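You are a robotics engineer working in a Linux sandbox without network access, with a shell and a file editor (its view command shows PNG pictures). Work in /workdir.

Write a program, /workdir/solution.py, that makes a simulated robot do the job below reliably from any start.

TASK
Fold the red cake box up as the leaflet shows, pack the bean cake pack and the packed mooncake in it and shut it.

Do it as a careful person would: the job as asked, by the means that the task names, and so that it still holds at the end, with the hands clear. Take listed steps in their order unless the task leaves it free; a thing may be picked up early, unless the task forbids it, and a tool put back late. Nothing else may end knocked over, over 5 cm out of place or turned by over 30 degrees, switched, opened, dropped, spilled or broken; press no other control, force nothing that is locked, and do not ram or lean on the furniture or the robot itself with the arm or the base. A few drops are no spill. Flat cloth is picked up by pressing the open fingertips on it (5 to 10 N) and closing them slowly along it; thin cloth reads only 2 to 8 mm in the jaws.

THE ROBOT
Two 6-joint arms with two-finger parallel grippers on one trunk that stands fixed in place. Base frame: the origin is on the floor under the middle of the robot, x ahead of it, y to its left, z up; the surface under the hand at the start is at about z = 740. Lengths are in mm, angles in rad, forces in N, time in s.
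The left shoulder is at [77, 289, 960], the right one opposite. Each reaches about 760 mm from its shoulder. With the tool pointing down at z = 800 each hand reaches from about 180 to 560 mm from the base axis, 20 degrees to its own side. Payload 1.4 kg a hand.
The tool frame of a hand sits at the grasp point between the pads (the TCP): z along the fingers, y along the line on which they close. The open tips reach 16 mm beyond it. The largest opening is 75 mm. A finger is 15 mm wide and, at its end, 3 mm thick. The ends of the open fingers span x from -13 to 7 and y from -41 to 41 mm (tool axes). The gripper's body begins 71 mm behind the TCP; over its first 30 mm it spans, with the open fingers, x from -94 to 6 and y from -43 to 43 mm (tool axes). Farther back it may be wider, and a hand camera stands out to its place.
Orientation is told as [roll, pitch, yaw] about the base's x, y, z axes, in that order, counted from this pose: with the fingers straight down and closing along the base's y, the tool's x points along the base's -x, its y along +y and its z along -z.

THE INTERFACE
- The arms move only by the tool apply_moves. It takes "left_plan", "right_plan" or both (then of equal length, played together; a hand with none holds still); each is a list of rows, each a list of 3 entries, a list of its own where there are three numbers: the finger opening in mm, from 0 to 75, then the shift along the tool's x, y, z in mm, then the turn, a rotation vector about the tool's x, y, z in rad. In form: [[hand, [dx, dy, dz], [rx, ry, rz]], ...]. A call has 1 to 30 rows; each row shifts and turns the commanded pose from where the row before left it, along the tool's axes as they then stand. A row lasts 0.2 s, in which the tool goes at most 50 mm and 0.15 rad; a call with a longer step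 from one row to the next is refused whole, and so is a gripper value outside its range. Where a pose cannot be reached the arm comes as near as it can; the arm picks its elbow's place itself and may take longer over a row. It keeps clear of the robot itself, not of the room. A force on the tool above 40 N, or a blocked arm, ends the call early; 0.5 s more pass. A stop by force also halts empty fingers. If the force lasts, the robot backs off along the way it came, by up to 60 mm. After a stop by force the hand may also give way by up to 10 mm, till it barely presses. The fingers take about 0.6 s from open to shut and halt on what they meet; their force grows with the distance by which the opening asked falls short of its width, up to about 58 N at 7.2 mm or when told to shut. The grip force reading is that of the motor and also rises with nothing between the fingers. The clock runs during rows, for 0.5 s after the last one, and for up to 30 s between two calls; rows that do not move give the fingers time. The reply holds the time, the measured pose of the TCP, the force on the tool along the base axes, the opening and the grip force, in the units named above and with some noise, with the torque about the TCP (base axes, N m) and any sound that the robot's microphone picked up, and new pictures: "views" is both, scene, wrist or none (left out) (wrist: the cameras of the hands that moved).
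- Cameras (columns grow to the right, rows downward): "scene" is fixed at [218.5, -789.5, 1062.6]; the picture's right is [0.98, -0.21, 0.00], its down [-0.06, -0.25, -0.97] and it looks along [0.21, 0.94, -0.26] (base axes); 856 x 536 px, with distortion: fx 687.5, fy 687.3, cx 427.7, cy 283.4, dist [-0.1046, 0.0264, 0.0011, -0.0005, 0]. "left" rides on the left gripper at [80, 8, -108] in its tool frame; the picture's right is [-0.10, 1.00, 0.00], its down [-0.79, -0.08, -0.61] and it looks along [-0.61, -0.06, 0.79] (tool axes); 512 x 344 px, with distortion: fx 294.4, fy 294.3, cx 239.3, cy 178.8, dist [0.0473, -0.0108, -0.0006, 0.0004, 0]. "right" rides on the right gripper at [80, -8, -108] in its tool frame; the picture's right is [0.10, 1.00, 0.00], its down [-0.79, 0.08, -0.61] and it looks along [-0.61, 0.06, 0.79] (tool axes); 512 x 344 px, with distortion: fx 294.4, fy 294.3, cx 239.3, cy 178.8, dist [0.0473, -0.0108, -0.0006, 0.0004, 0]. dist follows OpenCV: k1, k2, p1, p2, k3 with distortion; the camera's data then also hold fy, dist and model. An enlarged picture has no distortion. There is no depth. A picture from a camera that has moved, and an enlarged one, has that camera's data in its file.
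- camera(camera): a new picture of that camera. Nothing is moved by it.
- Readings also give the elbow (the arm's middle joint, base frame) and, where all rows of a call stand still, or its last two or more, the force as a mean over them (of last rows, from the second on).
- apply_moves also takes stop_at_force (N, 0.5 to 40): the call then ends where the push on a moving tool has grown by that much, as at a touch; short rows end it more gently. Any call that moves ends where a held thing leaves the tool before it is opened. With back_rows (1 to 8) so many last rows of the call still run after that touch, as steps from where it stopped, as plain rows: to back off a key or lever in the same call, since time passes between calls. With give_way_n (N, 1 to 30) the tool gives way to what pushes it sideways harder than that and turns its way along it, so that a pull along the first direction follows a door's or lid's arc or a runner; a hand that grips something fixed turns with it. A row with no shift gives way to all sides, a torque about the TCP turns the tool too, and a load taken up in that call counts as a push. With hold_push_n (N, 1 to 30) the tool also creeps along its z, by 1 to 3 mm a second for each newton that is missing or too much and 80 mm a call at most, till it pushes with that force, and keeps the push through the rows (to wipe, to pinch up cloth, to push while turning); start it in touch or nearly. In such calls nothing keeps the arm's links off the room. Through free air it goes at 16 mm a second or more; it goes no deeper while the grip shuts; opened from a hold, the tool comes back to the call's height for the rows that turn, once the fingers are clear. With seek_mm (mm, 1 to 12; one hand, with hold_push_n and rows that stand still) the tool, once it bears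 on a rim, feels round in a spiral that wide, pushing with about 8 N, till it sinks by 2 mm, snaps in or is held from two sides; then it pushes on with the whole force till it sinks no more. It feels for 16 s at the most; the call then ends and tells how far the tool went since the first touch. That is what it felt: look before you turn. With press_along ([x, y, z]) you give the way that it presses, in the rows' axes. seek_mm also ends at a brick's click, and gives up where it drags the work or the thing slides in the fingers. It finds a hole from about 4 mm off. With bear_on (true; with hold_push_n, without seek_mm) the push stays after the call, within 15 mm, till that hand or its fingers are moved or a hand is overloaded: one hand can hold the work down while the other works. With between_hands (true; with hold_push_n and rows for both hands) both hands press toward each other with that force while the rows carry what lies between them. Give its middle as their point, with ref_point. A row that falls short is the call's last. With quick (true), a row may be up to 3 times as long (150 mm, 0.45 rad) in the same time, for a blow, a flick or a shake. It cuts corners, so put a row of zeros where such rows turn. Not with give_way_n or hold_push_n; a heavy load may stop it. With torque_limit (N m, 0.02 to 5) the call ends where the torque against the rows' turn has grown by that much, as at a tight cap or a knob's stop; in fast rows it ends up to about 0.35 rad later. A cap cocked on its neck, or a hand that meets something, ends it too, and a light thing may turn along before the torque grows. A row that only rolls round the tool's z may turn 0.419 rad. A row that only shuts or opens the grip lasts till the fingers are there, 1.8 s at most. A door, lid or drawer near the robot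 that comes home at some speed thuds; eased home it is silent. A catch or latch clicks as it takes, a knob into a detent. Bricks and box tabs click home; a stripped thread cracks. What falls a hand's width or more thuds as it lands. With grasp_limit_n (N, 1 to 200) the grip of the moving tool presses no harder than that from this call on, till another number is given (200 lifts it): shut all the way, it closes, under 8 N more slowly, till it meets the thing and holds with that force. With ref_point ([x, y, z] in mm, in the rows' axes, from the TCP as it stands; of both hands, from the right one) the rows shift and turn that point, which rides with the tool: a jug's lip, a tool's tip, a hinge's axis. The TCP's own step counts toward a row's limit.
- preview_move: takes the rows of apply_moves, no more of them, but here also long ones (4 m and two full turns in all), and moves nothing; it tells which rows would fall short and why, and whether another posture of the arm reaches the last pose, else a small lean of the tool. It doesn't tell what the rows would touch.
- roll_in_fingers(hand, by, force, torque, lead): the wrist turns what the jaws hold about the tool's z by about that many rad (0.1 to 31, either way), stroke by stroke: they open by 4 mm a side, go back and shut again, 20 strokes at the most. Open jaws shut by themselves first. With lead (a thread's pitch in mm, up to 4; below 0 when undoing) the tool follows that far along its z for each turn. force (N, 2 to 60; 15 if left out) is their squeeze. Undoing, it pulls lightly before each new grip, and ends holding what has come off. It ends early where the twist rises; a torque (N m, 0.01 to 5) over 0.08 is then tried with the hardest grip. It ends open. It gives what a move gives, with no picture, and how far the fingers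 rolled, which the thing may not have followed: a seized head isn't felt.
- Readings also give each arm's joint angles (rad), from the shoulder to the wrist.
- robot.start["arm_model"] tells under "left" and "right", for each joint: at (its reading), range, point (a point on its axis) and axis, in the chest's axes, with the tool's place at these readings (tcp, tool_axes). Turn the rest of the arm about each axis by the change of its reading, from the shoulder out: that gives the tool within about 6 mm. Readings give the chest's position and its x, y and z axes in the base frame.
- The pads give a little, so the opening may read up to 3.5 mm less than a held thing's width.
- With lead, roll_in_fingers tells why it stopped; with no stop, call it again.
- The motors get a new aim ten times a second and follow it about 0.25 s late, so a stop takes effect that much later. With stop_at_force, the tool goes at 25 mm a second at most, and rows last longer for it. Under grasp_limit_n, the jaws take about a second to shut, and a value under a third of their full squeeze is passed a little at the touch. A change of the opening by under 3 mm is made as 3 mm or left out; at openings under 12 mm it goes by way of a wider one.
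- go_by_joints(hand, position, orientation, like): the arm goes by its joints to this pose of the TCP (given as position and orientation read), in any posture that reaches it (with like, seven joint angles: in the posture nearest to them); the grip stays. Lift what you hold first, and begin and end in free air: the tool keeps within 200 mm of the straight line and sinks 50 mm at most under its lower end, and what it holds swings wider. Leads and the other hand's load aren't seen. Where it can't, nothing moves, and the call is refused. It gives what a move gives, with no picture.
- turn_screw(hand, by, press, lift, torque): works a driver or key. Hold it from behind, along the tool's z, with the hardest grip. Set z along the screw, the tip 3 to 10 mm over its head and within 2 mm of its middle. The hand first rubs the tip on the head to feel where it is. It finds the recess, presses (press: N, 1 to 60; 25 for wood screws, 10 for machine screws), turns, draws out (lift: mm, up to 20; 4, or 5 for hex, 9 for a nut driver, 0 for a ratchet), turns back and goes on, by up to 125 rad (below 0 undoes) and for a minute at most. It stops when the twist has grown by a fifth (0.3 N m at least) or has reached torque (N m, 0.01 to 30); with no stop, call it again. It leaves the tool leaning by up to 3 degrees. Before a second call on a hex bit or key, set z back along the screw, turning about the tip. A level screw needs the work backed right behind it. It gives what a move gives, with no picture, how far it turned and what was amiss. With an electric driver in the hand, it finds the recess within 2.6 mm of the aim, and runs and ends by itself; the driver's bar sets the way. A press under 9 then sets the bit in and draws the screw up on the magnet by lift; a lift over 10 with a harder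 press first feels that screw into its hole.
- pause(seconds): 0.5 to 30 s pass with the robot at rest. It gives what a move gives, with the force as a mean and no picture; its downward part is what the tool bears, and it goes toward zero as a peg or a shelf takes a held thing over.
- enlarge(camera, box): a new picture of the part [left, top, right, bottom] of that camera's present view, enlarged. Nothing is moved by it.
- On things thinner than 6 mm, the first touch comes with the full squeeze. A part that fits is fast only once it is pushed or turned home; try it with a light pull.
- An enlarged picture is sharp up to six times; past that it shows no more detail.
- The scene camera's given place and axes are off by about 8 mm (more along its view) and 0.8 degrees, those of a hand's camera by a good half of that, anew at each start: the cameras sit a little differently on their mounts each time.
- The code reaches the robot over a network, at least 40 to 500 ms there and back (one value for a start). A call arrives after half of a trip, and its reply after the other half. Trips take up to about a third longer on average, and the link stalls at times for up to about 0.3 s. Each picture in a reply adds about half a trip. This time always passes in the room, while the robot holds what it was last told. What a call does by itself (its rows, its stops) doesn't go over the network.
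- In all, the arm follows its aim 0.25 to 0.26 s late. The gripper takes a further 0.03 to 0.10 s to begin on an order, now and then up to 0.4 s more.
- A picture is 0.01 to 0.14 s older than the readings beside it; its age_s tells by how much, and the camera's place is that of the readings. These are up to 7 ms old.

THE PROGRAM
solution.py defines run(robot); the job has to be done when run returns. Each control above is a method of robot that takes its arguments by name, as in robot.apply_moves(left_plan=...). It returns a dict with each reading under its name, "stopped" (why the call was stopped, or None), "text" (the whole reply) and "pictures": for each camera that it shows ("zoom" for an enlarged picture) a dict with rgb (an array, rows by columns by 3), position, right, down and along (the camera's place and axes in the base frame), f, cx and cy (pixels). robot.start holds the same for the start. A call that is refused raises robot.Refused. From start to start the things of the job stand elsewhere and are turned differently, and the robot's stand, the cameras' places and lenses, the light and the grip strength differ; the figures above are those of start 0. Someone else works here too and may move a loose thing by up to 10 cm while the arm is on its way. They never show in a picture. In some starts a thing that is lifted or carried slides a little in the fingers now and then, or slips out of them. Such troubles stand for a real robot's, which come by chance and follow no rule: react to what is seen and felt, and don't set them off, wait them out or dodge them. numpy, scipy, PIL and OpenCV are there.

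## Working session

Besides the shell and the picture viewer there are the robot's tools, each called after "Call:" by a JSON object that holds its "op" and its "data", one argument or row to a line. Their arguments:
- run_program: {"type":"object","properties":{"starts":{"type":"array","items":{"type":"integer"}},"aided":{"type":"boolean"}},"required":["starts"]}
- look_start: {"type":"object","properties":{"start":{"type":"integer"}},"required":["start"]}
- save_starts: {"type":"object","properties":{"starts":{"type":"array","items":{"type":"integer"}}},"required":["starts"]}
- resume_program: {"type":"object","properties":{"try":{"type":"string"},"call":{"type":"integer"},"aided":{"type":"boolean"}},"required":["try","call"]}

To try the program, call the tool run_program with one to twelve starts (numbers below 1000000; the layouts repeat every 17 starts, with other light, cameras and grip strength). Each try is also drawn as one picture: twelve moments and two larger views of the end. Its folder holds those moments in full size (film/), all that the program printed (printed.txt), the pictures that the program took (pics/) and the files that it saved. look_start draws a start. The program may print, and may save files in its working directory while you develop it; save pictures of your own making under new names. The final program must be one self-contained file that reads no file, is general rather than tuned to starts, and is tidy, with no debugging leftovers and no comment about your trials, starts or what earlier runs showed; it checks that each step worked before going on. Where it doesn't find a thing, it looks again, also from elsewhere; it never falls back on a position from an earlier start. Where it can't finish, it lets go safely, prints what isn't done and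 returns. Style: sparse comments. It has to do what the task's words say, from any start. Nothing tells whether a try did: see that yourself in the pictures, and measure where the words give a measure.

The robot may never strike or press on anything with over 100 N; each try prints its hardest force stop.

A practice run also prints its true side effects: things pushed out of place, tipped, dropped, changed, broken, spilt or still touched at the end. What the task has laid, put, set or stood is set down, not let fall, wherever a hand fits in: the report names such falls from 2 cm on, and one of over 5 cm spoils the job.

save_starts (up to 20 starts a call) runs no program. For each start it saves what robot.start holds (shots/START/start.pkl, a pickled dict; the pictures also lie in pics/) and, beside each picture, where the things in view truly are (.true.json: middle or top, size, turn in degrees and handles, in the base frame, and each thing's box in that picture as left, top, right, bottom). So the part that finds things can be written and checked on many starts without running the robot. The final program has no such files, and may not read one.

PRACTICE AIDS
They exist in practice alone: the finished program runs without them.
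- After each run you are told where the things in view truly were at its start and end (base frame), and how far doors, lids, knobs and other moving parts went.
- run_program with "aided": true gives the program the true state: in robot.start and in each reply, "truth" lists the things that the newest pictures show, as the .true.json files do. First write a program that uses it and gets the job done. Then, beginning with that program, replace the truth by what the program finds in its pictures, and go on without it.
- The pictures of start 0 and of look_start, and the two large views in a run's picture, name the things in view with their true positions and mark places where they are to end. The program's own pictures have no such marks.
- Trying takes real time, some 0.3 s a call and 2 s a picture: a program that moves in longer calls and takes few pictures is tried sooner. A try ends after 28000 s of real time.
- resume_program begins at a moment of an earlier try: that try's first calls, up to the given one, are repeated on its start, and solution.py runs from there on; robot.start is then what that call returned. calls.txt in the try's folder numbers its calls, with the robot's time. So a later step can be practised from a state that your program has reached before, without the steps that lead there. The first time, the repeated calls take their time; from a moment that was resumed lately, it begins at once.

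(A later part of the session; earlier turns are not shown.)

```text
truly, at the end (base frame, mm): red cake box middle [444.0, 57.0, 741.0], turned -96.0 degrees; red cake box right wall top middle [435.0, -28.0, 810.0], turned to 90.1 degrees (shut 90.0, open 0.0); red cake box left wall top middle [453.0, 142.0, 809.0], turned to 91.0 degrees (shut 90.0, open 0.0); red cake box right outer wall middle [435.0, -31.0, 776.0], turned to 89.6 degrees (shut 90.0, open 0.0); red cake box left outer wall middle [453.0, 145.0, 776.0], turned to 89.6 degrees (shut 90.0, open 0.0); red cake box right lid wing middle [437.0, -19.0, 782.0], turned to 91.0 degrees (shut 90.0, open 0.0); red cake box left lid wing middle [453.0, 130.0, 782.0], turned to 97.3 degrees (shut 90.0, open 0.0); red cake box right inner wall middle [436.0, -24.0, 776.0], turned to 89.3 degrees (shut 90.0, open 0.0); red cake box left inner wall middle [453.0, 138.0, 776.0], turned to 88.4 degrees (shut 90.0, open 0.0); red cake box lid middle [444.0, 57.0, 807.0], turned to 91.1 degrees (shut 90.0, open 0.0); red cake box front wall middle [383.0, 63.0, 775.0], turned to 89.2 degrees (shut 90.0, open 0.0); red cake box tuck flap middle [386.0, 63.0, 774.0], turned to 88.5 degrees (shut 90.0, open 0.0); red cake box back wall middle [505.0, 51.0, 776.0], turned to 91.1 degrees (shut 90.0, open 0.0); yellow t-shirt middle [477.0, -506.0, 766.0], its own corners (two of the hem, then the upper outer ends) [[495.0, -514.0, 741.0], [461.0, -456.0, 741.0], [439.0, -419.0, 745.0], [543.0, -579.0, 741.0]], the middle of its top edge [476.0, -391.0, 741.0], 24% lying open
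truly, parts that move: red cake box right front ear turns from 90 (shut) to 0 (open) degrees: -0 at the start, -27.6 to 172 on the way, 89.5 at the end; red cake box front wall turns from 90 (shut) to 0 (open) degrees: 0 at the start, 0 to 146.9 on the way, 89.2 at the end; red cake box right outer wall turns from 90 (shut) to 0 (open) degrees: -0 at the start, -0 to 90.5 on the way, 89.6 at the end; red cake box right wall top turns from 90 (shut) to 0 (open) degrees: 0 at the start, 0 to 98.9 on the way, 90.1 at the end; red cake box right inner wall turns from 90 (shut) to 0 (open) degrees: 0 at the start, 0 to 116.4 on the way, 89.3 at the end; red cake box right back ear turns from 90 (shut) to 0 (open) degrees: 0 at the start, -40.2 to 172 on the way, 89.6 at the end; red cake box back wall turns from 90 (shut) to 0 (open) degrees: -0 at the start, -0 to 152.3 on the way, 91.1 at the end; red cake box left front ear turns from 90 (shut) to 0 (open) degrees: -0 at the start, -27.6 to 172 on the way, 89.5 at the end
The box is folded, packed and shut.

start 113: the program ran to its end; ended at 1008 s after 476 calls; force stops 0; side effects: none; picture: runs/113_start113/film.png
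truly, at the start (base frame, mm): red cake box middle [298.0, -1.0, 741.0], turned -90.0 degrees; bean cake pack middle [460.0, -225.0, 750.0], turned -129.0 degrees; red cake box inside top [302.0, -1.0, 743.0], turned -90.0 degrees; packed mooncake middle [354.0, -341.0, 751.0], turned 141.0 degrees; red cake box right inner wall middle [299.0, -198.0, 741.0], turned to 0.0 degrees (shut 90.0, open 0.0); red cake box left outer wall middle [296.0, 121.0, 741.0], turned to 0.0 degrees (shut 90.0, open 0.0); red cake box front wall middle [202.0, -2.0, 741.0], turned to 0.0 degrees (shut 90.0, open 0.0); red cake box right wall top middle [299.0, -161.0, 741.0], turned to 0.0 degrees (shut 90.0, open 0.0); red cake box left front ear middle [202.0, 110.0, 741.0], turned to -0.0 degrees (shut 90.0, open 0.0); red cake box left wall top middle [296.0, 158.0, 741.0], turned to 0.0 degrees (shut 90.0, open 0.0); red cake box back wall middle [393.0, -1.0, 741.0], turned to -0.0 degrees (shut 90.0, open 0.0); red cake box right outer wall middle [299.0, -124.0, 741.0], turned to 0.0 degrees (shut 90.0, open 0.0); red cake box left back ear middle [391.0, 112.0, 741.0], turned to 0.0 degrees (shut 90.0, open 0.0); red cake box left inner wall middle [296.0, 195.0, 741.0], turned to 0.0 degrees (shut 90.0, open 0.0); red cake box right front ear middle [204.0, -115.0, 741.0], turned to -0.0 degrees (shut 90.0, open 0.0); red cake box right back ear middle [393.0, -113.0, 741.0], turned to 0.0 degrees (shut 90.0, open 0.0)
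truly, at the end (base frame, mm): red cake box middle [414.0, 66.0, 741.0], turned -93.0 degrees; red cake box left wall top middle [419.0, 151.0, 809.0], turned to 91.2 degrees (shut 90.0, open 0.0); red cake box right wall top middle [410.0, -19.0, 809.0], turned to 92.7 degrees (shut 90.0, open 0.0); red cake box left outer wall middle [419.0, 154.0, 776.0], turned to 89.6 degrees (shut 90.0, open 0.0); red cake box left lid wing middle [419.0, 140.0, 782.0], turned to 96.8 degrees (shut 90.0, open 0.0); red cake box left inner wall middle [419.0, 147.0, 776.0], turned to 88.2 degrees (shut 90.0, open 0.0); red cake box right outer wall middle [410.0, -23.0, 776.0], turned to 89.6 degrees (shut 90.0, open 0.0); red cake box right lid wing middle [411.0, -11.0, 782.0], turned to 90.2 degrees (shut 90.0, open 0.0); red cake box right inner wall middle [410.0, -16.0, 776.0], turned to 86.7 degrees (shut 90.0, open 0.0); red cake box lid middle [415.0, 66.0, 807.0], turned to 91.1 degrees (shut 90.0, open 0.0); red cake box front wall middle [353.0, 69.0, 775.0], turned to 89.3 degrees (shut 90.0, open 0.0); red cake box back wall middle [475.0, 63.0, 776.0], turned to 91.1 degrees (shut 90.0, open 0.0)
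truly, parts that move: red cake box right inner wall turns from 90 (shut) to 0 (open) degrees: 0 at the start, 0 to 114.6 on the way, 86.7 at the end; red cake box left outer wall turns from 90 (shut) to 0 (open) degrees: 0 at the start, 0 to 90.4 on the way, 89.6 at the end; red cake box front wall turns from 90 (shut) to 0 (open) degrees: 0 at the start, 0 to 151.3 on the way, 89.3 at the end; red cake box right wall top turns from 90 (shut) to 0 (open) degrees: 0 at the start, 0 to 98.5 on the way, 92.7 at the end; red cake box left front ear turns from 90 (shut) to 0 (open) degrees: -0 at the start, -43 to 170.9 on the way, 89.5 at the end; red cake box left wall top turns from 90 (shut) to 0 (open) degrees: 0 at the start, 0 to 98.2 on the way, 91.2 at the end; red cake box back wall turns from 90 (shut) to 0 (open) degrees: -0 at the start, -0 to 151 on the way, 91.1 at the end; red cake box right outer wall turns from 90 (shut) to 0 (open) degrees: 0 at the start, 0 to 90.5 on the way, 89.6 at the end
The box is folded, packed and shut.
```

View /workdir/runs/113_start110/film.png

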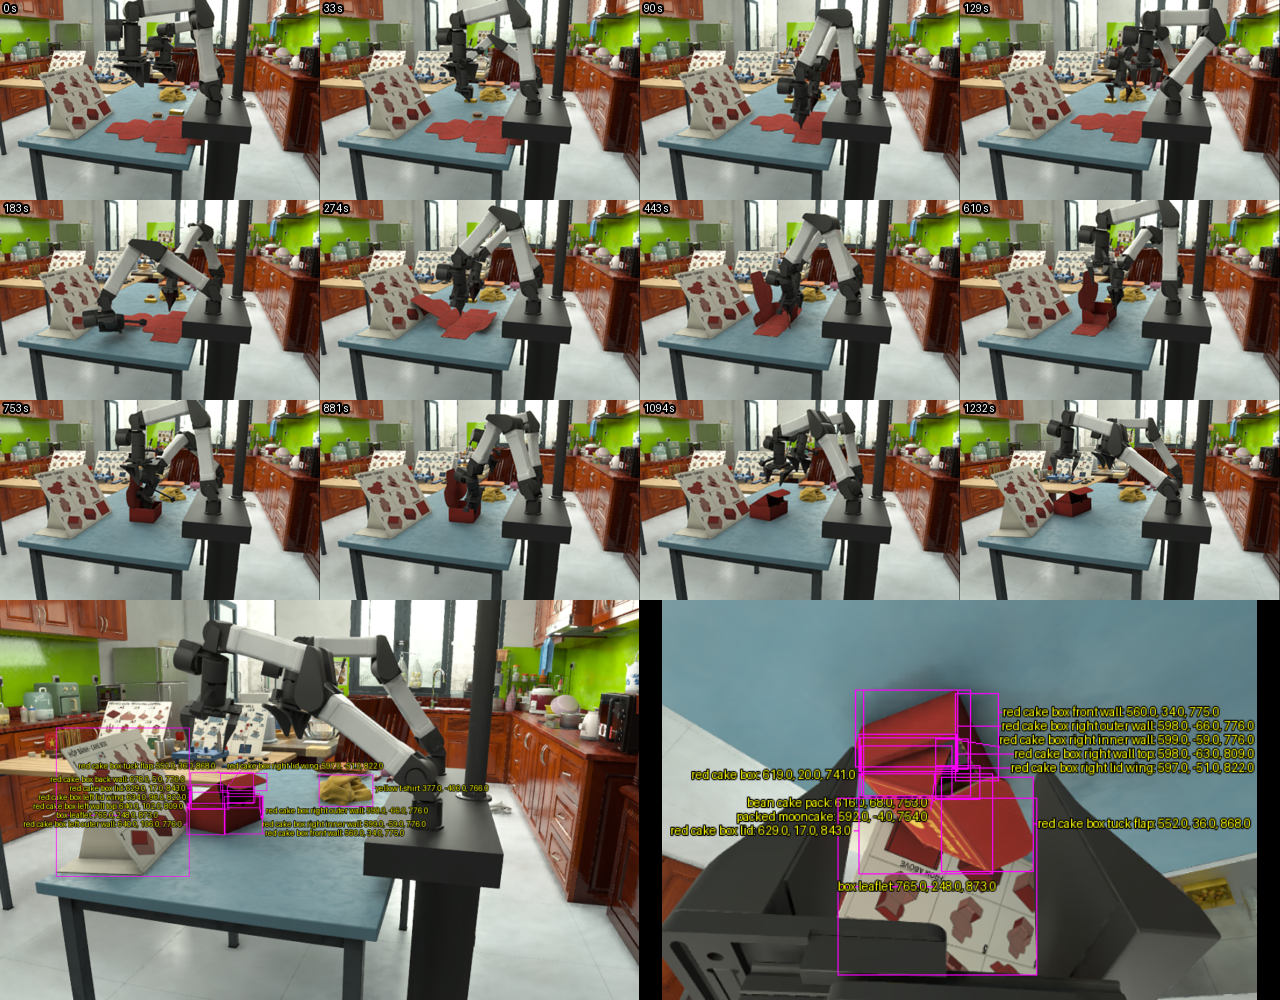

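```bash
cd /workdir && cp solution.py dev/solution_113.py; ls runs/113_start110 runs/113_start110/pics | head -30; cat runs/113_start110/printed.txt; tail -130 runs/113_start110/calls.txt | cut -c1-220
```

```text
runs/113_start110:
calls.txt
film
film.png
pics
printed.txt
solution.py

runs/113_start110/pics:
000_left.json
000_left.png
000_right.json
000_right.png
000_scene.json
000_scene.png
004_left.json
004_left.png
005_right.json
005_right.png
008_left.json
008_left.png
009_right.json
009_right.png
012_left.json
012_left.png
013_right.json
013_right.png
015_right.json
015_right.png
026_right.json
Gave up (shutting the lid). Not done: shutting the box.
421 871.4 s apply_moves
422 872.9 s apply_moves
423 877.5 s apply_moves
424 881.1 s apply_moves
425 881.2 s camera
426 881.3 s camera
427 892.5 s apply_moves
428 892.6 s camera
429 892.7 s camera
430 895.5 s apply_moves
431 897.1 s apply_moves
432 898.3 s apply_moves
433 902.0 s apply_moves
434 903.0 s apply_moves
435 903.0 s camera
436 903.3 s camera
437 909.4 s apply_moves
438 910.8 s apply_moves
439 912.2 s apply_moves
440 913.2 s apply_moves
441 913.3 s camera
442 913.5 s camera
443 920.5 s apply_moves
444 926.4 s apply_moves
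445 927.6 s apply_moves
446 932.4 s apply_moves
447 936.0 s apply_moves
448 936.1 s camera
449 936.2 s camera
450 941.2 s apply_moves
451 942.8 s apply_moves
452 946.2 s apply_moves
453 947.2 s apply_moves
454 947.3 s camera
455 947.5 s camera
456 953.2 s apply_moves
457 954.6 s apply_moves
458 959.8 s apply_moves
459 962.1 s apply_moves
460 966.3 s apply_moves
461 967.9 s apply_moves
462 968.0 s camera
463 968.1 s camera
464 977.2 s apply_moves
465 979.1 s apply_moves
466 979.2 s camera
467 985.0 s apply_moves
468 986.1 s apply_moves
469 988.8 s apply_moves
470 989.6 s go_by_joints
471 991.8 s apply_moves
472 993.4 s apply_moves
473 994.2 s go_by_joints
474 994.3 s camera
475 994.4 s camera
476 1000.5 s apply_moves
477 1002.2 s apply_moves
478 1002.3 s camera
479 1006.2 s apply_moves
480 1007.2 s apply_moves
481 1008.8 s apply_moves
482 1014.6 s apply_moves
483 1017.2 s apply_moves
484 1018.0 s go_by_joints
485 1020.5 s apply_moves
486 1021.2 s go_by_joints
487 1021.3 s camera
488 1021.5 s camera
489 1035.5 s apply_moves
490 1037.3 s apply_moves
491 1037.4 s camera
492 1040.9 s apply_moves
493 1045.7 s apply_moves
494 1048.3 s apply_moves
495 1050.8 s apply_moves
496 1050.8 s camera
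497 1051.0 s camera
498 1065.3 s apply_moves
499 1067.1 s apply_moves
500 1067.1 s camera
501 1070.7 s apply_moves
502 1075.5 s apply_moves
503 1078.1 s apply_moves
504 1080.5 s apply_moves
505 1080.6 s camera
506 1080.7 s camera
507 1094.0 s apply_moves
508 1095.8 s apply_moves
509 1095.9 s camera
510 1099.4 s apply_moves
511 1104.3 s apply_moves
512 1106.9 s apply_moves
513 1109.3 s apply_moves
514 1109.4 s camera
515 1109.5 s camera
516 1123.2 s apply_moves
517 1125.0 s apply_moves
518 1125.1 s camera
519 1128.6 s apply_moves
520 1133.5 s apply_moves
521 1136.1 s apply_moves
522 1138.6 s apply_moves
523 1138.7 s camera
524 1138.8 s camera
525 1157.2 s apply_moves
526 1158.9 s apply_moves
527 1159.1 s camera
528 1162.6 s apply_moves
529 1167.5 s apply_moves
530 1170.1 s apply_moves
531 1172.5 s apply_moves
532 1172.6 s camera
533 1172.7 s camera
534 1192.2 s apply_moves
535 1194.0 s apply_moves
536 1194.1 s camera
537 1197.8 s apply_moves
538 1202.7 s apply_moves
539 1205.3 s apply_moves
540 1207.7 s apply_moves
541 1207.8 s camera
542 1207.9 s camera
543 1226.2 s apply_moves
544 1227.0 s apply_moves
545 1228.0 s apply_moves
546 1228.8 s apply_moves
547 1229.8 s apply_moves
548 1230.6 s apply_moves
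549 1231.6 s apply_moves
550 1232.4 s apply_moves
```

View /workdir/runs/113_start104/film.png

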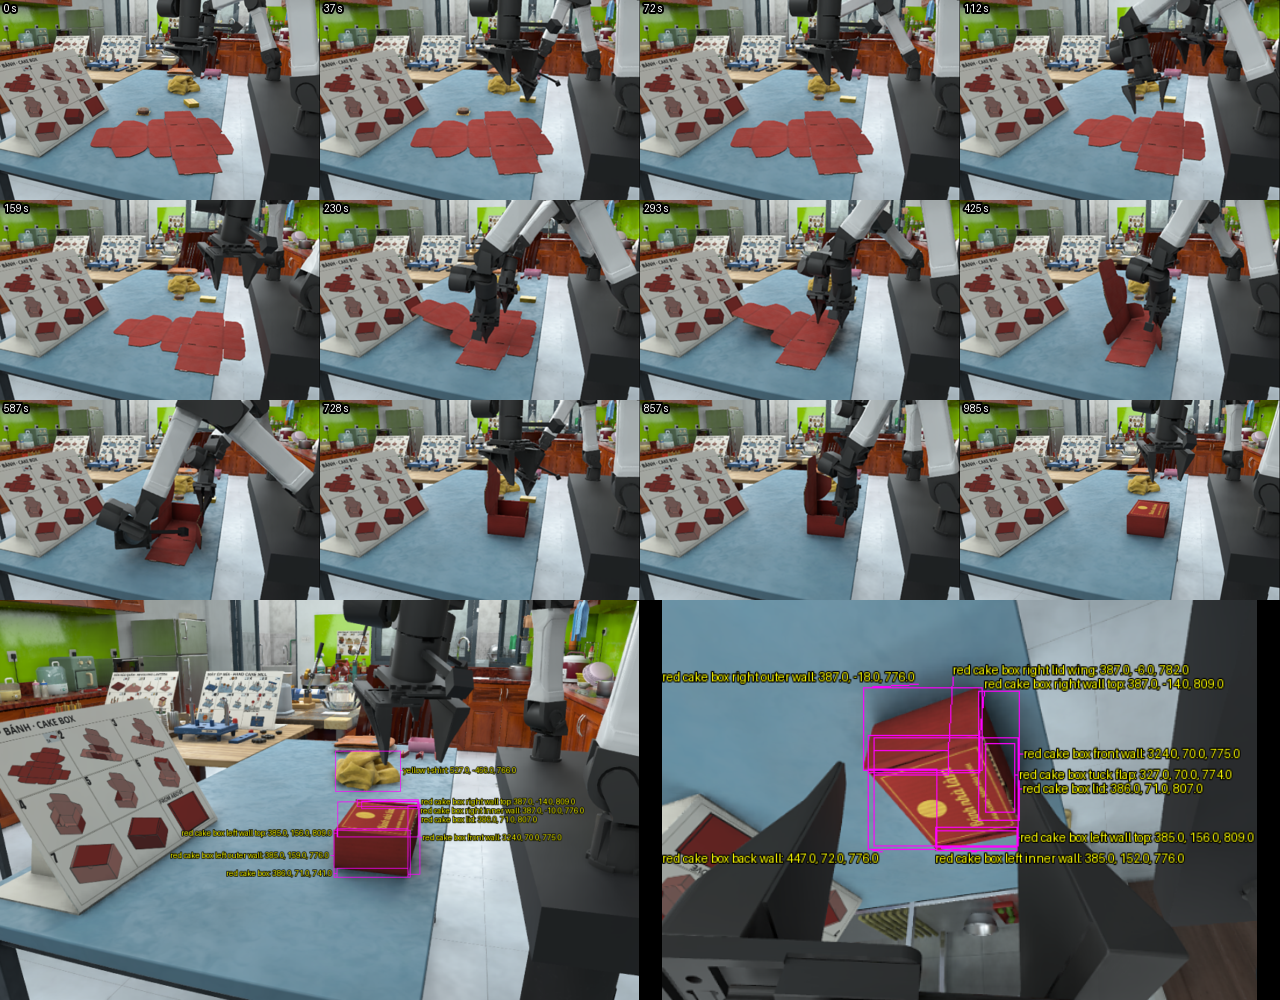

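```bash
cd /workdir && ls dev/src && wc -l dev/src/* && cat dev/src/f_shut.py dev/src/g_run.py
```

```text
a_geom.py
b_see.py
c_move.py
d_fold.py
e_items.py
f_shut.py
g_run.py
  225 dev/src/a_geom.py
  439 dev/src/b_see.py
  226 dev/src/c_move.py
  504 dev/src/d_fold.py
  290 dev/src/e_items.py
  140 dev/src/f_shut.py
   38 dev/src/g_run.py
 1862 total
# ---------------------------------------------------------------- shutting

def fold_wing(rig, s, attempt):
    hold_box(rig, -s)
    name, lid = HAND[s] + ' wing', rig.belief['lid']
    turns = [(35, -15, -58), (38, -22, -62), (36, -38, -68), (38, -45, -68)]

    def arc(angle, clear=0, force=0, r=44, up=0):
        swing = np.interp(angle, [0, 12, 45, 80, 160], [0, 15, 13, 2, -12]) * (force > 0)
        clear += np.interp(angle, [0, 45, 100], [16, 8, 4])
        u, v, z = spot({'back': 89, 'lid': lid + swing, name: angle}, name, 183, s * (77 + r), -clear)
        c, sn = cos_sin(np.interp(angle, [0, 10, 25, 60, 90, 180], [10, 45, 65, 75, 90, 180]))
        return Way(sided(s, u, s * v, z + up, *lookup(angle, [0, 60, 120, 165], turns)), -force * np.array([c, s * sn, 0]), 0)

    via = sided(s, 0, 200, 150, 10, -10, -35)
    rig.go({s: [via, arc(0, r=110, up=30), arc(0, 12, r=90), arc(0, 12)]})
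    angles = [0, 6, 12, 20, *range(30, 166, 15)]
    rig.work(s, [arc(a, force=np.interp(a, [0, 15, 90, 150], [1, 2.5, 2.5, 4])) for a in angles], 8, step=10)
    beyond = 14 + 8 * attempt
    rig.work(s, Way(shift(rig.planned(s), beyond, -3 * s, -beyond / 3), np.array([5, -s, 0])), 8, step=6)
    rig.go({s: [arc(a) for a in range(130, 69, -15)] + [arc(70, 20), arc(70, 55, up=20), via]}, step=15)
    rig.belief.expect({name: (75, 30), 'lid': (lid, 8)})
    rig.belief.loosen(5, 0.5)
    look(rig, name, 'lid')


def across(u, z, tilt, v, lean):
    """The left hand with its jaws closing along u; tilt leans the wrist toward the front."""
    return frame(turn([0, -tilt * DEG, 0]), [u, v, z]) @ leaning(LEFT, 0, 0, 0, lean)


def fold_tuck(rig, attempt):
    let_go(rig)
    start, bent = rig.belief['lid'], rig.belief['tuck']

    def at(lid, tuck, opening, r=24, force=0):
        u, _, z = spot({'back': 89, 'lid': lid, 'tuck': tuck}, 'tuck', 249.5 + r, 0)
        return Way(across(u, z, lid + tuck, 36, 30), -force * UP, opening)

    rig.go({LEFT: [pose(0, 170, 280, -60, -15), at(start, bent, 70, 85), at(start, bent, 70)]}, step=20)
    rig.grip(LEFT, 0)
    if 0.5 < rig.gap(LEFT) < 7:
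        rig.go({LEFT: [at(-2, angle, 0, force=4) for angle in np.linspace(bent + 5, 80, 4)]
                + [at(-4, 96 + 4 * attempt, 0, force=4)]})
        rig.go({LEFT: [at(0, 70, 0, force=4), at(0, 50, 0, force=2), at(0, 48, 0)]})
        start, bent = 0, 48
    rig.go({LEFT: [Way(opening=30)] * 2 + [at(start, bent, 30, 85), pose(-40, 170, 280, -60, -15)]})
    rig.belief.expect({'tuck': (bent, 18), 'lid': (start, 6)})
    rig.belief.loosen(6, 0.5)
    look(rig, 'tuck', 'lid')


def straddle(lid, tuck, force=0, opening=None, r=38, up=0, tilt=0):
    """The jaws straddle the lid's front edge, with one fingertip on the tuck flap, r from its crease."""
    F, tilt = fold({'back': 89, 'lid': lid, 'tuck': tuck}), np.interp(lid + tuck, [163, 204], [tilt, 33])
    low, ridge = apply(F['tuck'], [249.5 + r, 0, -1.5])[::2], apply(F['lid'], [249.5, 0, -1.5])[::2]
    jaws, normal = np.array(cos_sin(tilt)), F['lid'][[0, 2], 2]
    opening = opening or min(75, (ridge - low) @ normal / (jaws @ normal))
    return Way(shift(across(*(low + jaws * opening / 2), tilt, 20, 12), z=up), force, opening)


def on_lid(lid, press=0, opening=75, tilt=-5, up=0):
    """The rear fingertip keeps to one spot of the lid, since sliding it would drag the box."""
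    at = spot({'back': 89, 'lid': lid}, 'lid', 201, 0, -1.5)[::2] - opening / 2 * np.array(cos_sin(tilt))
    return Way(shift(across(*at, tilt, 20, 12), z=up), -press * UP, opening)


ABOVE_LID = pose(-20, 150, 290, -70, -15)


def curl_tuck(rig, r):
    """One finger bends the tuck flap under while the other backs the lid. Gives the lid's angle."""
    def over(up, tilt=0):
        return straddle(rig.belief['lid'], rig.belief['tuck'], 0, 75, r, up, tilt).pose

    rig.go({LEFT: [Way(ABOVE_LID, opening=75), over(45, 10)]})
    rig.go({LEFT: [over(18), Way()]}, step=8)
    lag = (rig.planned(LEFT) - rig.tip(LEFT))[0, 3]
    rig.belief.loosen(5, 0.3)
    rig.glance(LEFT)
    lid, tuck = rig.belief['lid'], rig.belief['tuck']
    push = np.array(lookup(lid, [15, 50], [(0, 0, -3), (1, 0, -0.5)]))
    ways = [straddle(max(lid - 1, least), max(tuck, angle), share * push, opening, r)
            for least, angle, share, opening in ((8, 75, 0.7, 75), (14, 95, 1, 75), (20, 115, 1, 58), (25, 138, 1, None))]
    rig.go({LEFT: [shift(over(12), lag), shift(over(0), lag)] + ways}, step=8, smooth=True)
    return max(lid, 25)


def crease_tuck(rig, attempt):
    """A tuck flap that has been curled once lies nearly level and bends softly."""
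    lid = curl_tuck(rig, 42 + 2 * attempt)
    rig.go({LEFT: [straddle(lid - 5, 110, 0, 62), straddle(lid - 10, 85, 0, 75), straddle(lid - 12, 70, 0, 75, up=25)]},
           step=10, smooth=True)
    rig.go({LEFT: [straddle(lid - 12, 70, 0, 75, up=70), ABOVE_LID]})
    rig.belief.expect({'lid': (lid - 10, 10), 'tuck': (62, 15)})
    rig.belief.loosen(10, 0.5)
    look(rig, 'tuck', 'lid')


def press_lid(rig, ways):
    rig.go({LEFT: ways + [on_lid(88, 4), on_lid(90, 12)]}, step=8, smooth=True)
    rig.go({LEFT: [on_lid(90), on_lid(90, up=80)]})
    rig.belief.expect({'lid': (90, 5), 'tuck': (90, 2), 'left wing': (90, 2), 'right wing': (90, 2)})
    rig.belief.loosen(15, 0.5)
    look(rig, 'lid', otherwise={'lid': (45, 15), 'tuck': (60, 15)})


def close_lid(rig):
    """The curled tuck flap passes behind the front wall, then the rear finger alone brings the lid down."""
    lid = curl_tuck(rig, 39)
    ways = [straddle(angle, tuck, -4 * UP, None, r)
            for angle, tuck, r in ((35, 138, 38), (45, 138, 38), (60, 136, 38), (70, 132, 37), (76, 128, 36)) if angle > lid]
    press_lid(rig, ways + [on_lid(77, 4, 49, 12), on_lid(80, 4)])


def shut_box(rig):
    belief = rig.belief

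    def bend_flaps(least):
        for s in (RIGHT, LEFT):
            wing = HAND[s] + ' wing'
            ensure(rig, f'folding the {wing}', lambda: belief[wing] > least, lambda n: fold_wing(rig, s, n))
        ensure(rig, 'bending the tuck flap', lambda: belief['tuck'] > 35, lambda n: fold_tuck(rig, n))
        let_go(rig)

    def attempt(number):
        lid = belief['lid']
        if lid < 33:
            bend_flaps(78 if number else 85)
        if lid > 62:
            rig.go({LEFT: [Way(ABOVE_LID, opening=75), on_lid(lid, up=40)]})
            press_lid(rig, [on_lid(lid, 1)])
        elif lid > 33 or belief['tuck'] > 59:
            close_lid(rig)
        else:
            crease_tuck(rig, min(number, 3))

    ensure(rig, 'shutting the lid', lambda: belief['lid'] > 80, attempt, 8)


# ---------------------------------------------------------------- the job

def work_places(rig):
    """Where the box stands for each stage: within reach, on the table, and short of the leaflet."""
    (x, y, _), edge = rig.belief.place, table_edge(rig)
    y, built = np.clip(y, 100, 135), max(edge + 90, 400)
    near = min(max(x, min(x + 20, 260)), max(320, edge + 50))
    return (near, y, 0), (max(370, edge + 142), y, 0), (max(built, 414), 115, 0), (built, 60, 0)


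def prepare(rig):
    shots = survey(rig)
    rig.table_shots = shots
    rig.places = work_places(rig)
    for cake in (BEAN, MOONCAKE):
        see_cake(rig, cake, shots)
    for cake in (BEAN, MOONCAKE):
        set_aside(rig, cake, rig.places[2][1] - 335)
    look(rig)
    drag_blank(rig, rig.places[0])
    calibrate(rig)


STEPS = {'making room for the work': prepare, 'folding the box': fold_box, 'packing the cakes': pack_cakes,
         'shutting the box': shut_box}


def run(robot):
    rig = Rig(robot)
    for k, step in enumerate(STEPS.values()):
        try:
            step(rig)
        except (Trouble, robot.Refused, np.linalg.LinAlgError) as trouble:
            with suppress(robot.Refused):
                back_off(rig)
            print(f'Gave up ({trouble}). Not done: {", ".join(list(STEPS)[k:])}.')
            return
    print('The box is folded, packed and shut.')
```

```bash
cd /workdir && ls runs/113_start110/pics | grep png | awk -F_ '$1>=460' | tr '\n' ' '; python3 - <<'E'
import glob,cv2,numpy as np,os
fs=sorted(f for f in glob.glob('runs/113_start110/pics/*.png') if 460<=int(os.path.basename(f)[:3])<=506)
ims=[]
for f in fs:
    im=cv2.imread(f)
    im=cv2.resize(im,(400,269))
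    cv2.putText(im,os.path.basename(f)[:-4],(5,20),0,0.6,(0,255,255),2)
    ims.append(im)
while len(ims)%4: ims.append(np.zeros_like(ims[0]))
cv2.imwrite('/tmp/m.png',np.vstack([np.hstack(ims[i:i+4]) for i in range(0,len(ims),4)]))
E
```

```text
460_left.png 461_right.png 463_left.png 464_right.png 466_left.png 467_right.png 469_left.png 470_right.png 478_left.png 479_right.png 481_left.png 482_right.png 488_left.png 489_right.png 494_left.png 495_right.png 502_left.png 503_right.png 508_left.png 509_right.png 516_left.png 517_right.png 521_left.png 529_left.png 530_right.png 533_left.png 542_left.png 543_right.png 547_left.png 552_left.png 553_right.png 556_left.png 561_left.png 562_right.png 566_left.png 571_left.png 572_right.png 575_left.png 580_left.png 581_right.png 585_left.png 590_left.png 591_right.png 594_left.png 599_left.png 600_right.png 
```

View /tmp/m.png

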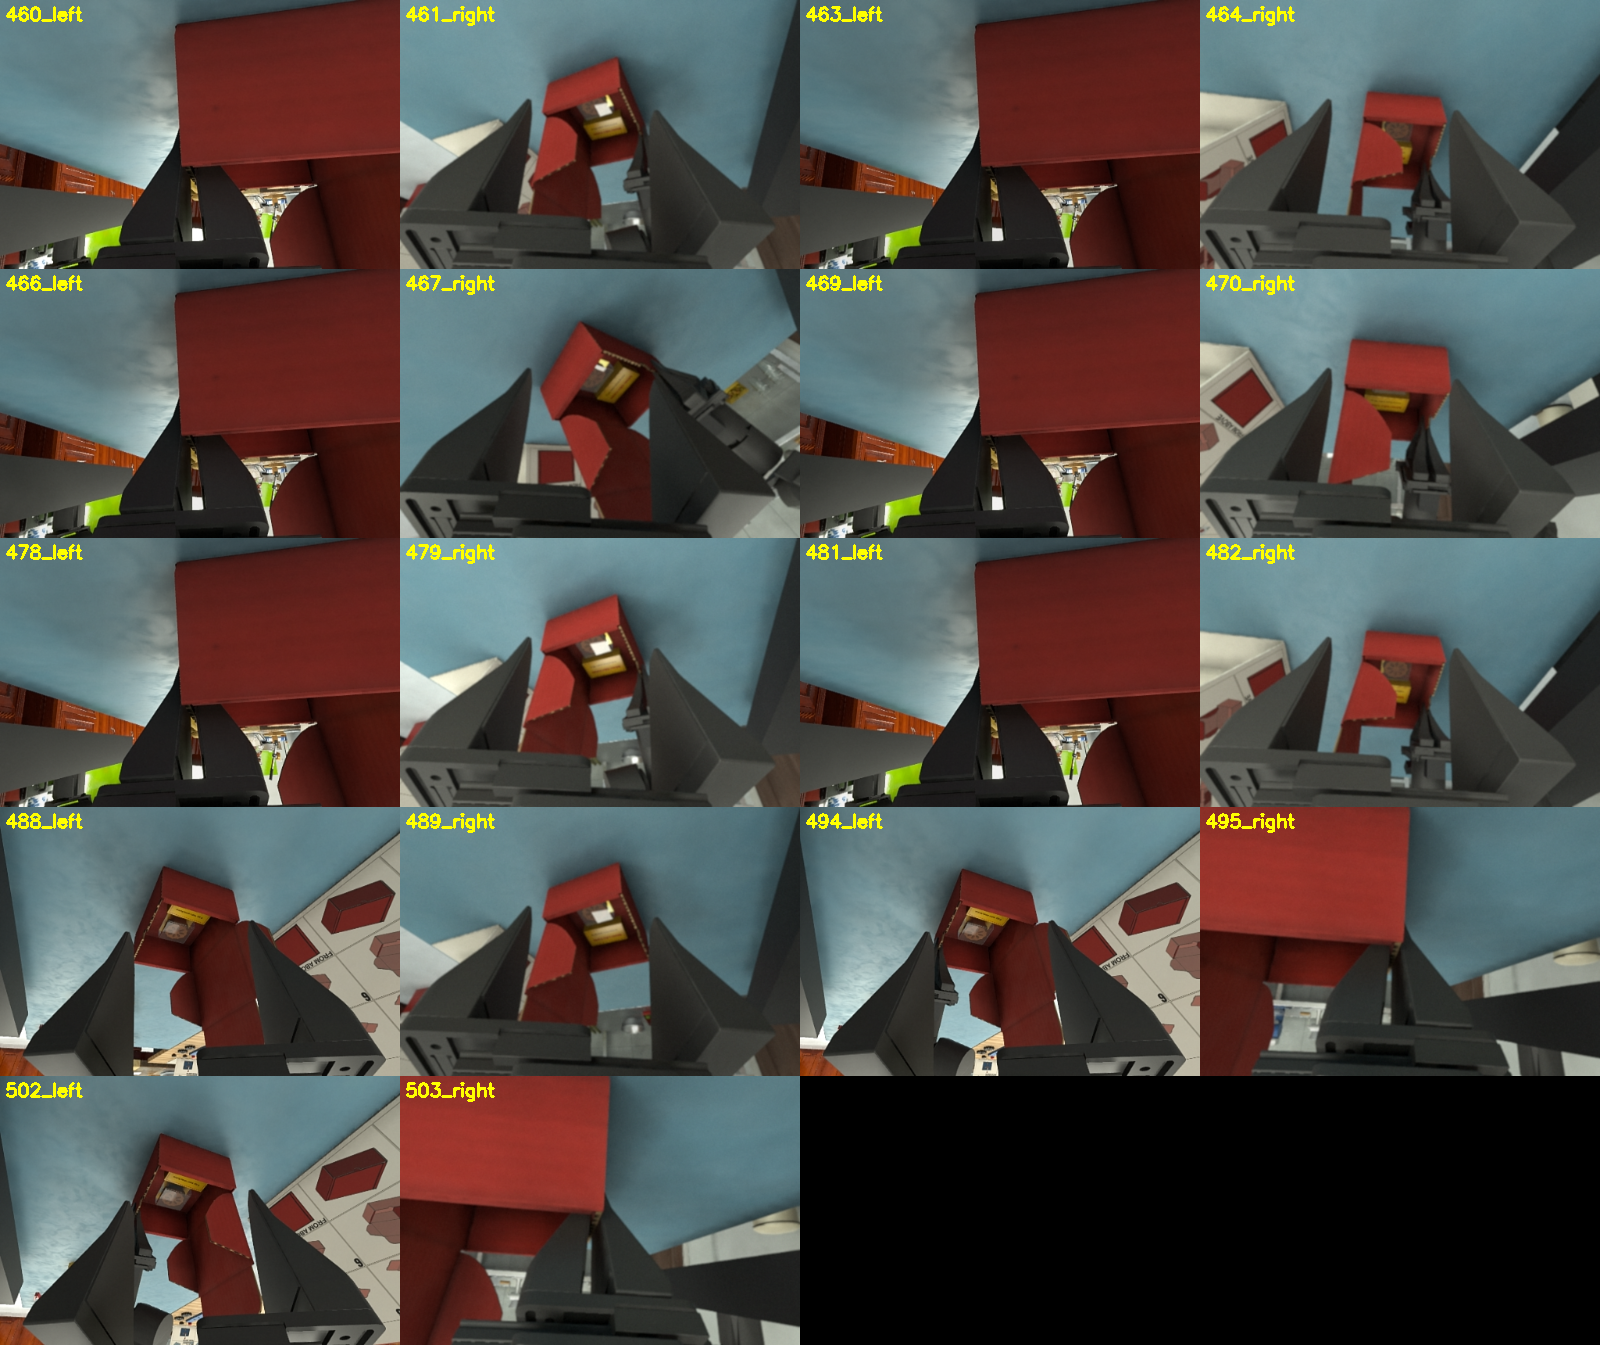

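```bash
cd /workdir && python3 - <<'E'
import glob,cv2,numpy as np,os
fs=sorted(f for f in glob.glob('runs/113_start110/pics/*.png') if 508<=int(os.path.basename(f)[:3])<=572)
ims=[]
for f in fs:
    im=cv2.imread(f)
    im=cv2.resize(im,(400,269))
    cv2.putText(im,os.path.basename(f)[:-4],(5,20),0,0.6,(0,255,255),2)
    ims.append(im)
while len(ims)%4: ims.append(np.zeros_like(ims[0]))
cv2.imwrite('/tmp/m.png',np.vstack([np.hstack(ims[i:i+4]) for i in range(0,len(ims),4)]))
E
cat dev/src/c_move.py
```

```text
# ---------------------------------------------------------------- moving

class Stopped(Trouble):
    pass


class Way(NamedTuple):
    """A waypoint: the fingertips' pose, the force they push with, the jaws' opening. None keeps what was."""
    pose: np.ndarray = None
    force: np.ndarray = 0
    opening: float = None


def steps_between(A, B, mm, rad):
    return max(np.linalg.norm(B[:3, 3] - A[:3, 3]) / mm, np.linalg.norm(turn_of(A[:3, :3].T @ B[:3, :3])) / rad)


def fractions(count):
    count = max(1, int(np.ceil(count)))
    return np.arange(1, count + 1) / count


def rows_through(aims, openings):
    moves = [inv(A) @ B for A, B in zip(aims, aims[1:])]
    return [[opening, M[:3, 3].tolist(), turn_of(M[:3, :3]).tolist()] for opening, M in zip(openings, moves)]


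class Rig:
    """Moves the hands in the box's frame, making up for the arms' errors, friction and softness."""

    def __init__(self, robot):
        self.robot, self.reply, self.belief = robot, robot.start, Belief(robot.start)
        self.opening = {s: 75 for s in HAND}
        self.heard, self.holder, self.locked = '', None, set()
        self.cakes, self.table_shots, self.places = {}, [], None
        self.aim, self.state, self.adrift = {}, {}, set()
        self.settle(HAND)

    def settle(self, hands):
        """After a stop, the commanded pose is known only roughly, from the readings."""
        for s in hands:
            self.aim[s], self.state[s] = read_pose(self.reply, s), (joints(self.reply, s), np.zeros(6), np.zeros(3))
            self.adrift.add(s)

    def anchor(self, s):
        """Commands the present aim as an absolute pose."""
        M, hand = self.aim[s], HAND[s]
        angles = Rotation.from_matrix(M[:3, :3] @ FINGERS_DOWN).as_euler('xyz')
        with suppress(self.robot.Refused):
            self.reply = self.robot.go_by_joints(hand=hand, position=M[:3, 3].tolist(), orientation=angles.tolist(),
                                                 like=list(self.reply[hand + '_joint angles']))
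            self.adrift.remove(s)

    @property
    def box(self):
        return flat(*self.belief.place)

    def gap(self, s):
        return self.reply[HAND[s] + '_opening']

    def tip(self, s):
        load = joint_load(self.reply, s, self.belief.arms[s])
        return inv(self.box) @ self.belief.tool(s, joints(self.reply, s), load)[0] @ TIP

    def true_tip(self, s, q, lead, force):
        load = (lead + self.belief.arms[s].give(q, force)) * STIFFNESS
        return self.belief.tool(s, q, load)[0] @ TIP

    def planned(self, s):
        return inv(self.box) @ self.true_tip(s, *self.state[s])

    def advance(self, s, state, goal, force):
        """The joints, their lead over friction and the force in the next row."""
        arm, (q, lead, _) = self.belief.arms[s], state
        error = arm.tool(q) @ TIP @ inv(self.true_tip(s, q, lead, force))
        new, miss, lean = arm.solve(error @ goal, q, force)
        if miss > 8 or lean > 30:
            raise Stopped(f'a place is out of the {HAND[s]} hand\'s reach')
        return new, np.clip(lead + 3 * (new - q), -LAG_DOWN, LAG_UP), force

    def reaches(self, s, *poses):
        state, aims = self.state[s], [self.aim[s]]
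        for M in poses:
            try:
                for _ in range(2):
                    state = self.advance(s, state, self.box @ M, np.zeros(3))
            except Stopped:
                return False
            if steps_between(self.true_tip(s, *state), self.box @ M, 4, 0.06) > 1:
                return False
            aims.append(self.belief.arms[s].tool(state[0]))
        return 'short: row' not in self.robot.preview_move(**{HAND[s] + '_plan': rows_through(aims, [75] * len(poses))})['text']

    def complete(self, s, ways):
        path = [Way(self.planned(s), self.box[:3, :3].T @ self.state[s][2], self.opening[s])]
        for way in ways if isinstance(ways, list) else [ways]:
            pose, force, opening = way if isinstance(way, Way) else Way(way)
            path.append(Way(path[-1].pose if pose is None else pose, force * np.ones(3),
                            path[-1].opening if opening is None else opening))
        return path

    def go(self, ways, step=25, smooth=False, **options):
        """Takes the hands through their waypoints together; with smooth, the opening changes along the way."""
        paths = {s: self.complete(s, way) for s, way in ways.items()}
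        box, state, rows = self.box, dict(self.state), []
        for i in range(1, max(map(len, paths.values()))):
            legs = {s: [path[min(k, len(path) - 1)] for k in (i - 1, i)] for s, path in paths.items()}
            for t in fractions(max(max(steps_between(a.pose, b.pose, step, 0.09), np.linalg.norm(b.force - a.force) / 2)
                                   for a, b in legs.values())):
                rows.append({})
                for s, (a, b) in legs.items():
                    force = box[:3, :3] @ (a.force + t * (b.force - a.force))
                    q, lead, _ = state[s] = self.advance(s, state[s], box @ between(a.pose, b.pose, t), force)
                    arm, opening = self.belief.arms[s], a.opening + t * (b.opening - a.opening) if smooth else b.opening
                    rows[-1][s] = arm.tool(q + lead + arm.give(q, force)), float(opening)
        self.state = state
        self.send(rows, **options)
        for s in self.adrift & set(ways):
            if self.planned(s)[2, 3] > 105 and self.opening[s] > 70:
                self.anchor(s)

    def work(self, s, ways, press=12, counter=0.5, **options):
        """One hand works while the other holds the box down and pushes back."""
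        braced = [Way(force=-press * UP - counter * way.force * [1, 1, 0]) for way in self.complete(s, ways)[1:]]
        self.go({s: ways, -s: braced}, **options)

    def send(self, rows, carrying=False, **options):
        while rows:
            fine, last = [], self.aim
            for row in rows:
                count = max(steps_between(last[s], row[s][0], 40, 0.14) for s in row)
                fine += [{s: (between(last[s], aim, t), opening) for s, (aim, opening) in row.items()} for t in fractions(count)]
                last = {s: row[s][0] for s in row}
            batch, rows, plans = fine[:30], fine[30:], {}
            for s in last:
                aims, openings = zip(*(row[s] for row in batch))
                plans[HAND[s] + '_plan'] = rows_through([self.aim[s], *aims], openings)
            self.reply = self.robot.apply_moves(**plans, **options)
            self.heard += str(self.reply.get('heard') or '')
            short = [f'{key}: {value}' for key, value in self.reply.items() if 'out of reach' in key]
            why = self.reply['stopped'] or (short and short[0])
            number = why and re.search(r'row (\d+)', why)
            done = min(int(number[1]), len(batch)) if number else len(batch)
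            for s, (aim, opening) in batch[done - 1].items():
                self.aim[s], self.opening[s] = aim, opening
            if why and 'held thing left' in why and not carrying:
                rows = [{**{s: (self.aim[s], float(self.opening[s])) for s in HAND}, **row} for row in fine[done - 1:]]
                self.aim, self.adrift = {s: read_pose(self.reply, s) for s in HAND}, set(HAND)
                rows[:0] = [{s: (between(self.aim[s], aim, t), o) for s, (aim, o) in rows[0].items()} for t in (0.3, 0.6)]
            elif why:
                self.settle(last if short else HAND)
                raise Stopped(why)

    def grip(self, s, opening, rows=2, **options):
        self.send([{s: (self.aim[s], float(opening))}] * rows, **options)

    def shoot(self, hands=HAND):
        replies = {s: {**self.reply, **self.robot.camera(camera=HAND[s])} for s in hands}
        return [Shot(reply, s, self.belief.arms[s]) for s, reply in replies.items()]

    def glance(self, *hands, otherwise=None):
        return self.belief.see(self.shoot(hands or HAND), None, otherwise)


def viewing(s, yaw, pitch, roll, target, distance):
    """The pose in which the hand's camera looks at the target from this distance."""
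    M = sided(s, 0, 0, 0, yaw, pitch, roll)
    sight = np.array([81, 8 * s, -124]) + distance * np.array([-0.61, -0.06 * s, 0.79])
    return shift(M, *(np.multiply(target, [1, s, 1]) - M[:3, :3] @ sight))


OUTLOOKS = [(-60, -15, 0, (20, 0, 70), 400), (-90, -5, 0, (20, 30, 50), 400), (-25, -10, -25, (40, 20, 50), 380),
            (-90, -25, 0, (0, -20, 40), 380)]


def resting(s, k=0):
    return Way(viewing(s, *OUTLOOKS[k]), opening=75)


def look(rig, *creases, otherwise=None):
    """Finds the box again with the free hands' cameras, and from elsewhere till these creases are made out."""
    belief, free, seen = rig.belief, [s for s in HAND if s != rig.holder], False
    for k in range(len(OUTLOOKS)):
        with suppress(Stopped):
            rig.go({s: [resting(s, k), Way()] for s in free})
        shots = rig.shoot()
        seen = belief.see(shots) or seen if seen else belief.see(shots, (130, 35), otherwise)
        if seen and all(belief.sd(name) < 4.2 for name in creases):
            break
    if k:
        rig.go({s: resting(s) for s in free})
    if not seen:
        raise Trouble('the box cannot be made out')


def back_off(rig):
    """Lets go and draws the hands back along their fingers, then aside."""
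    rig.holder = None
    for s in HAND:
        M, opening = rig.planned(s), min(rig.gap(s) + 16, 75)
        back = M @ frame(origin=[0, 0, -np.clip(130 - M[2, 3], 20 if s * M[1, 3] > 150 else 70, 100)])
        aside = shift(back, v=s * max(190 - s * back[1, 3], 0), z=max(110 - back[2, 3], 0))
        with suppress(Stopped):
            rig.grip(s, opening)
            rig.grip(s, opening, 1, grasp_limit_n=200)
        for way in (back, aside):
            with suppress(Stopped):
                rig.go({s: way}, step=15)


def ensure(rig, what, done, action, tries=4):
    """Repeats the action till the pictures show that it has worked."""
    for attempt in range(tries):
        if done():
            return
        try:
            action(attempt)
        except Stopped as stop:
            print(f'{what}: {stop}')
            back_off(rig)
            rig.belief.loosen(15, 2)
            look(rig)
    if not done():
        raise Trouble(what)
```

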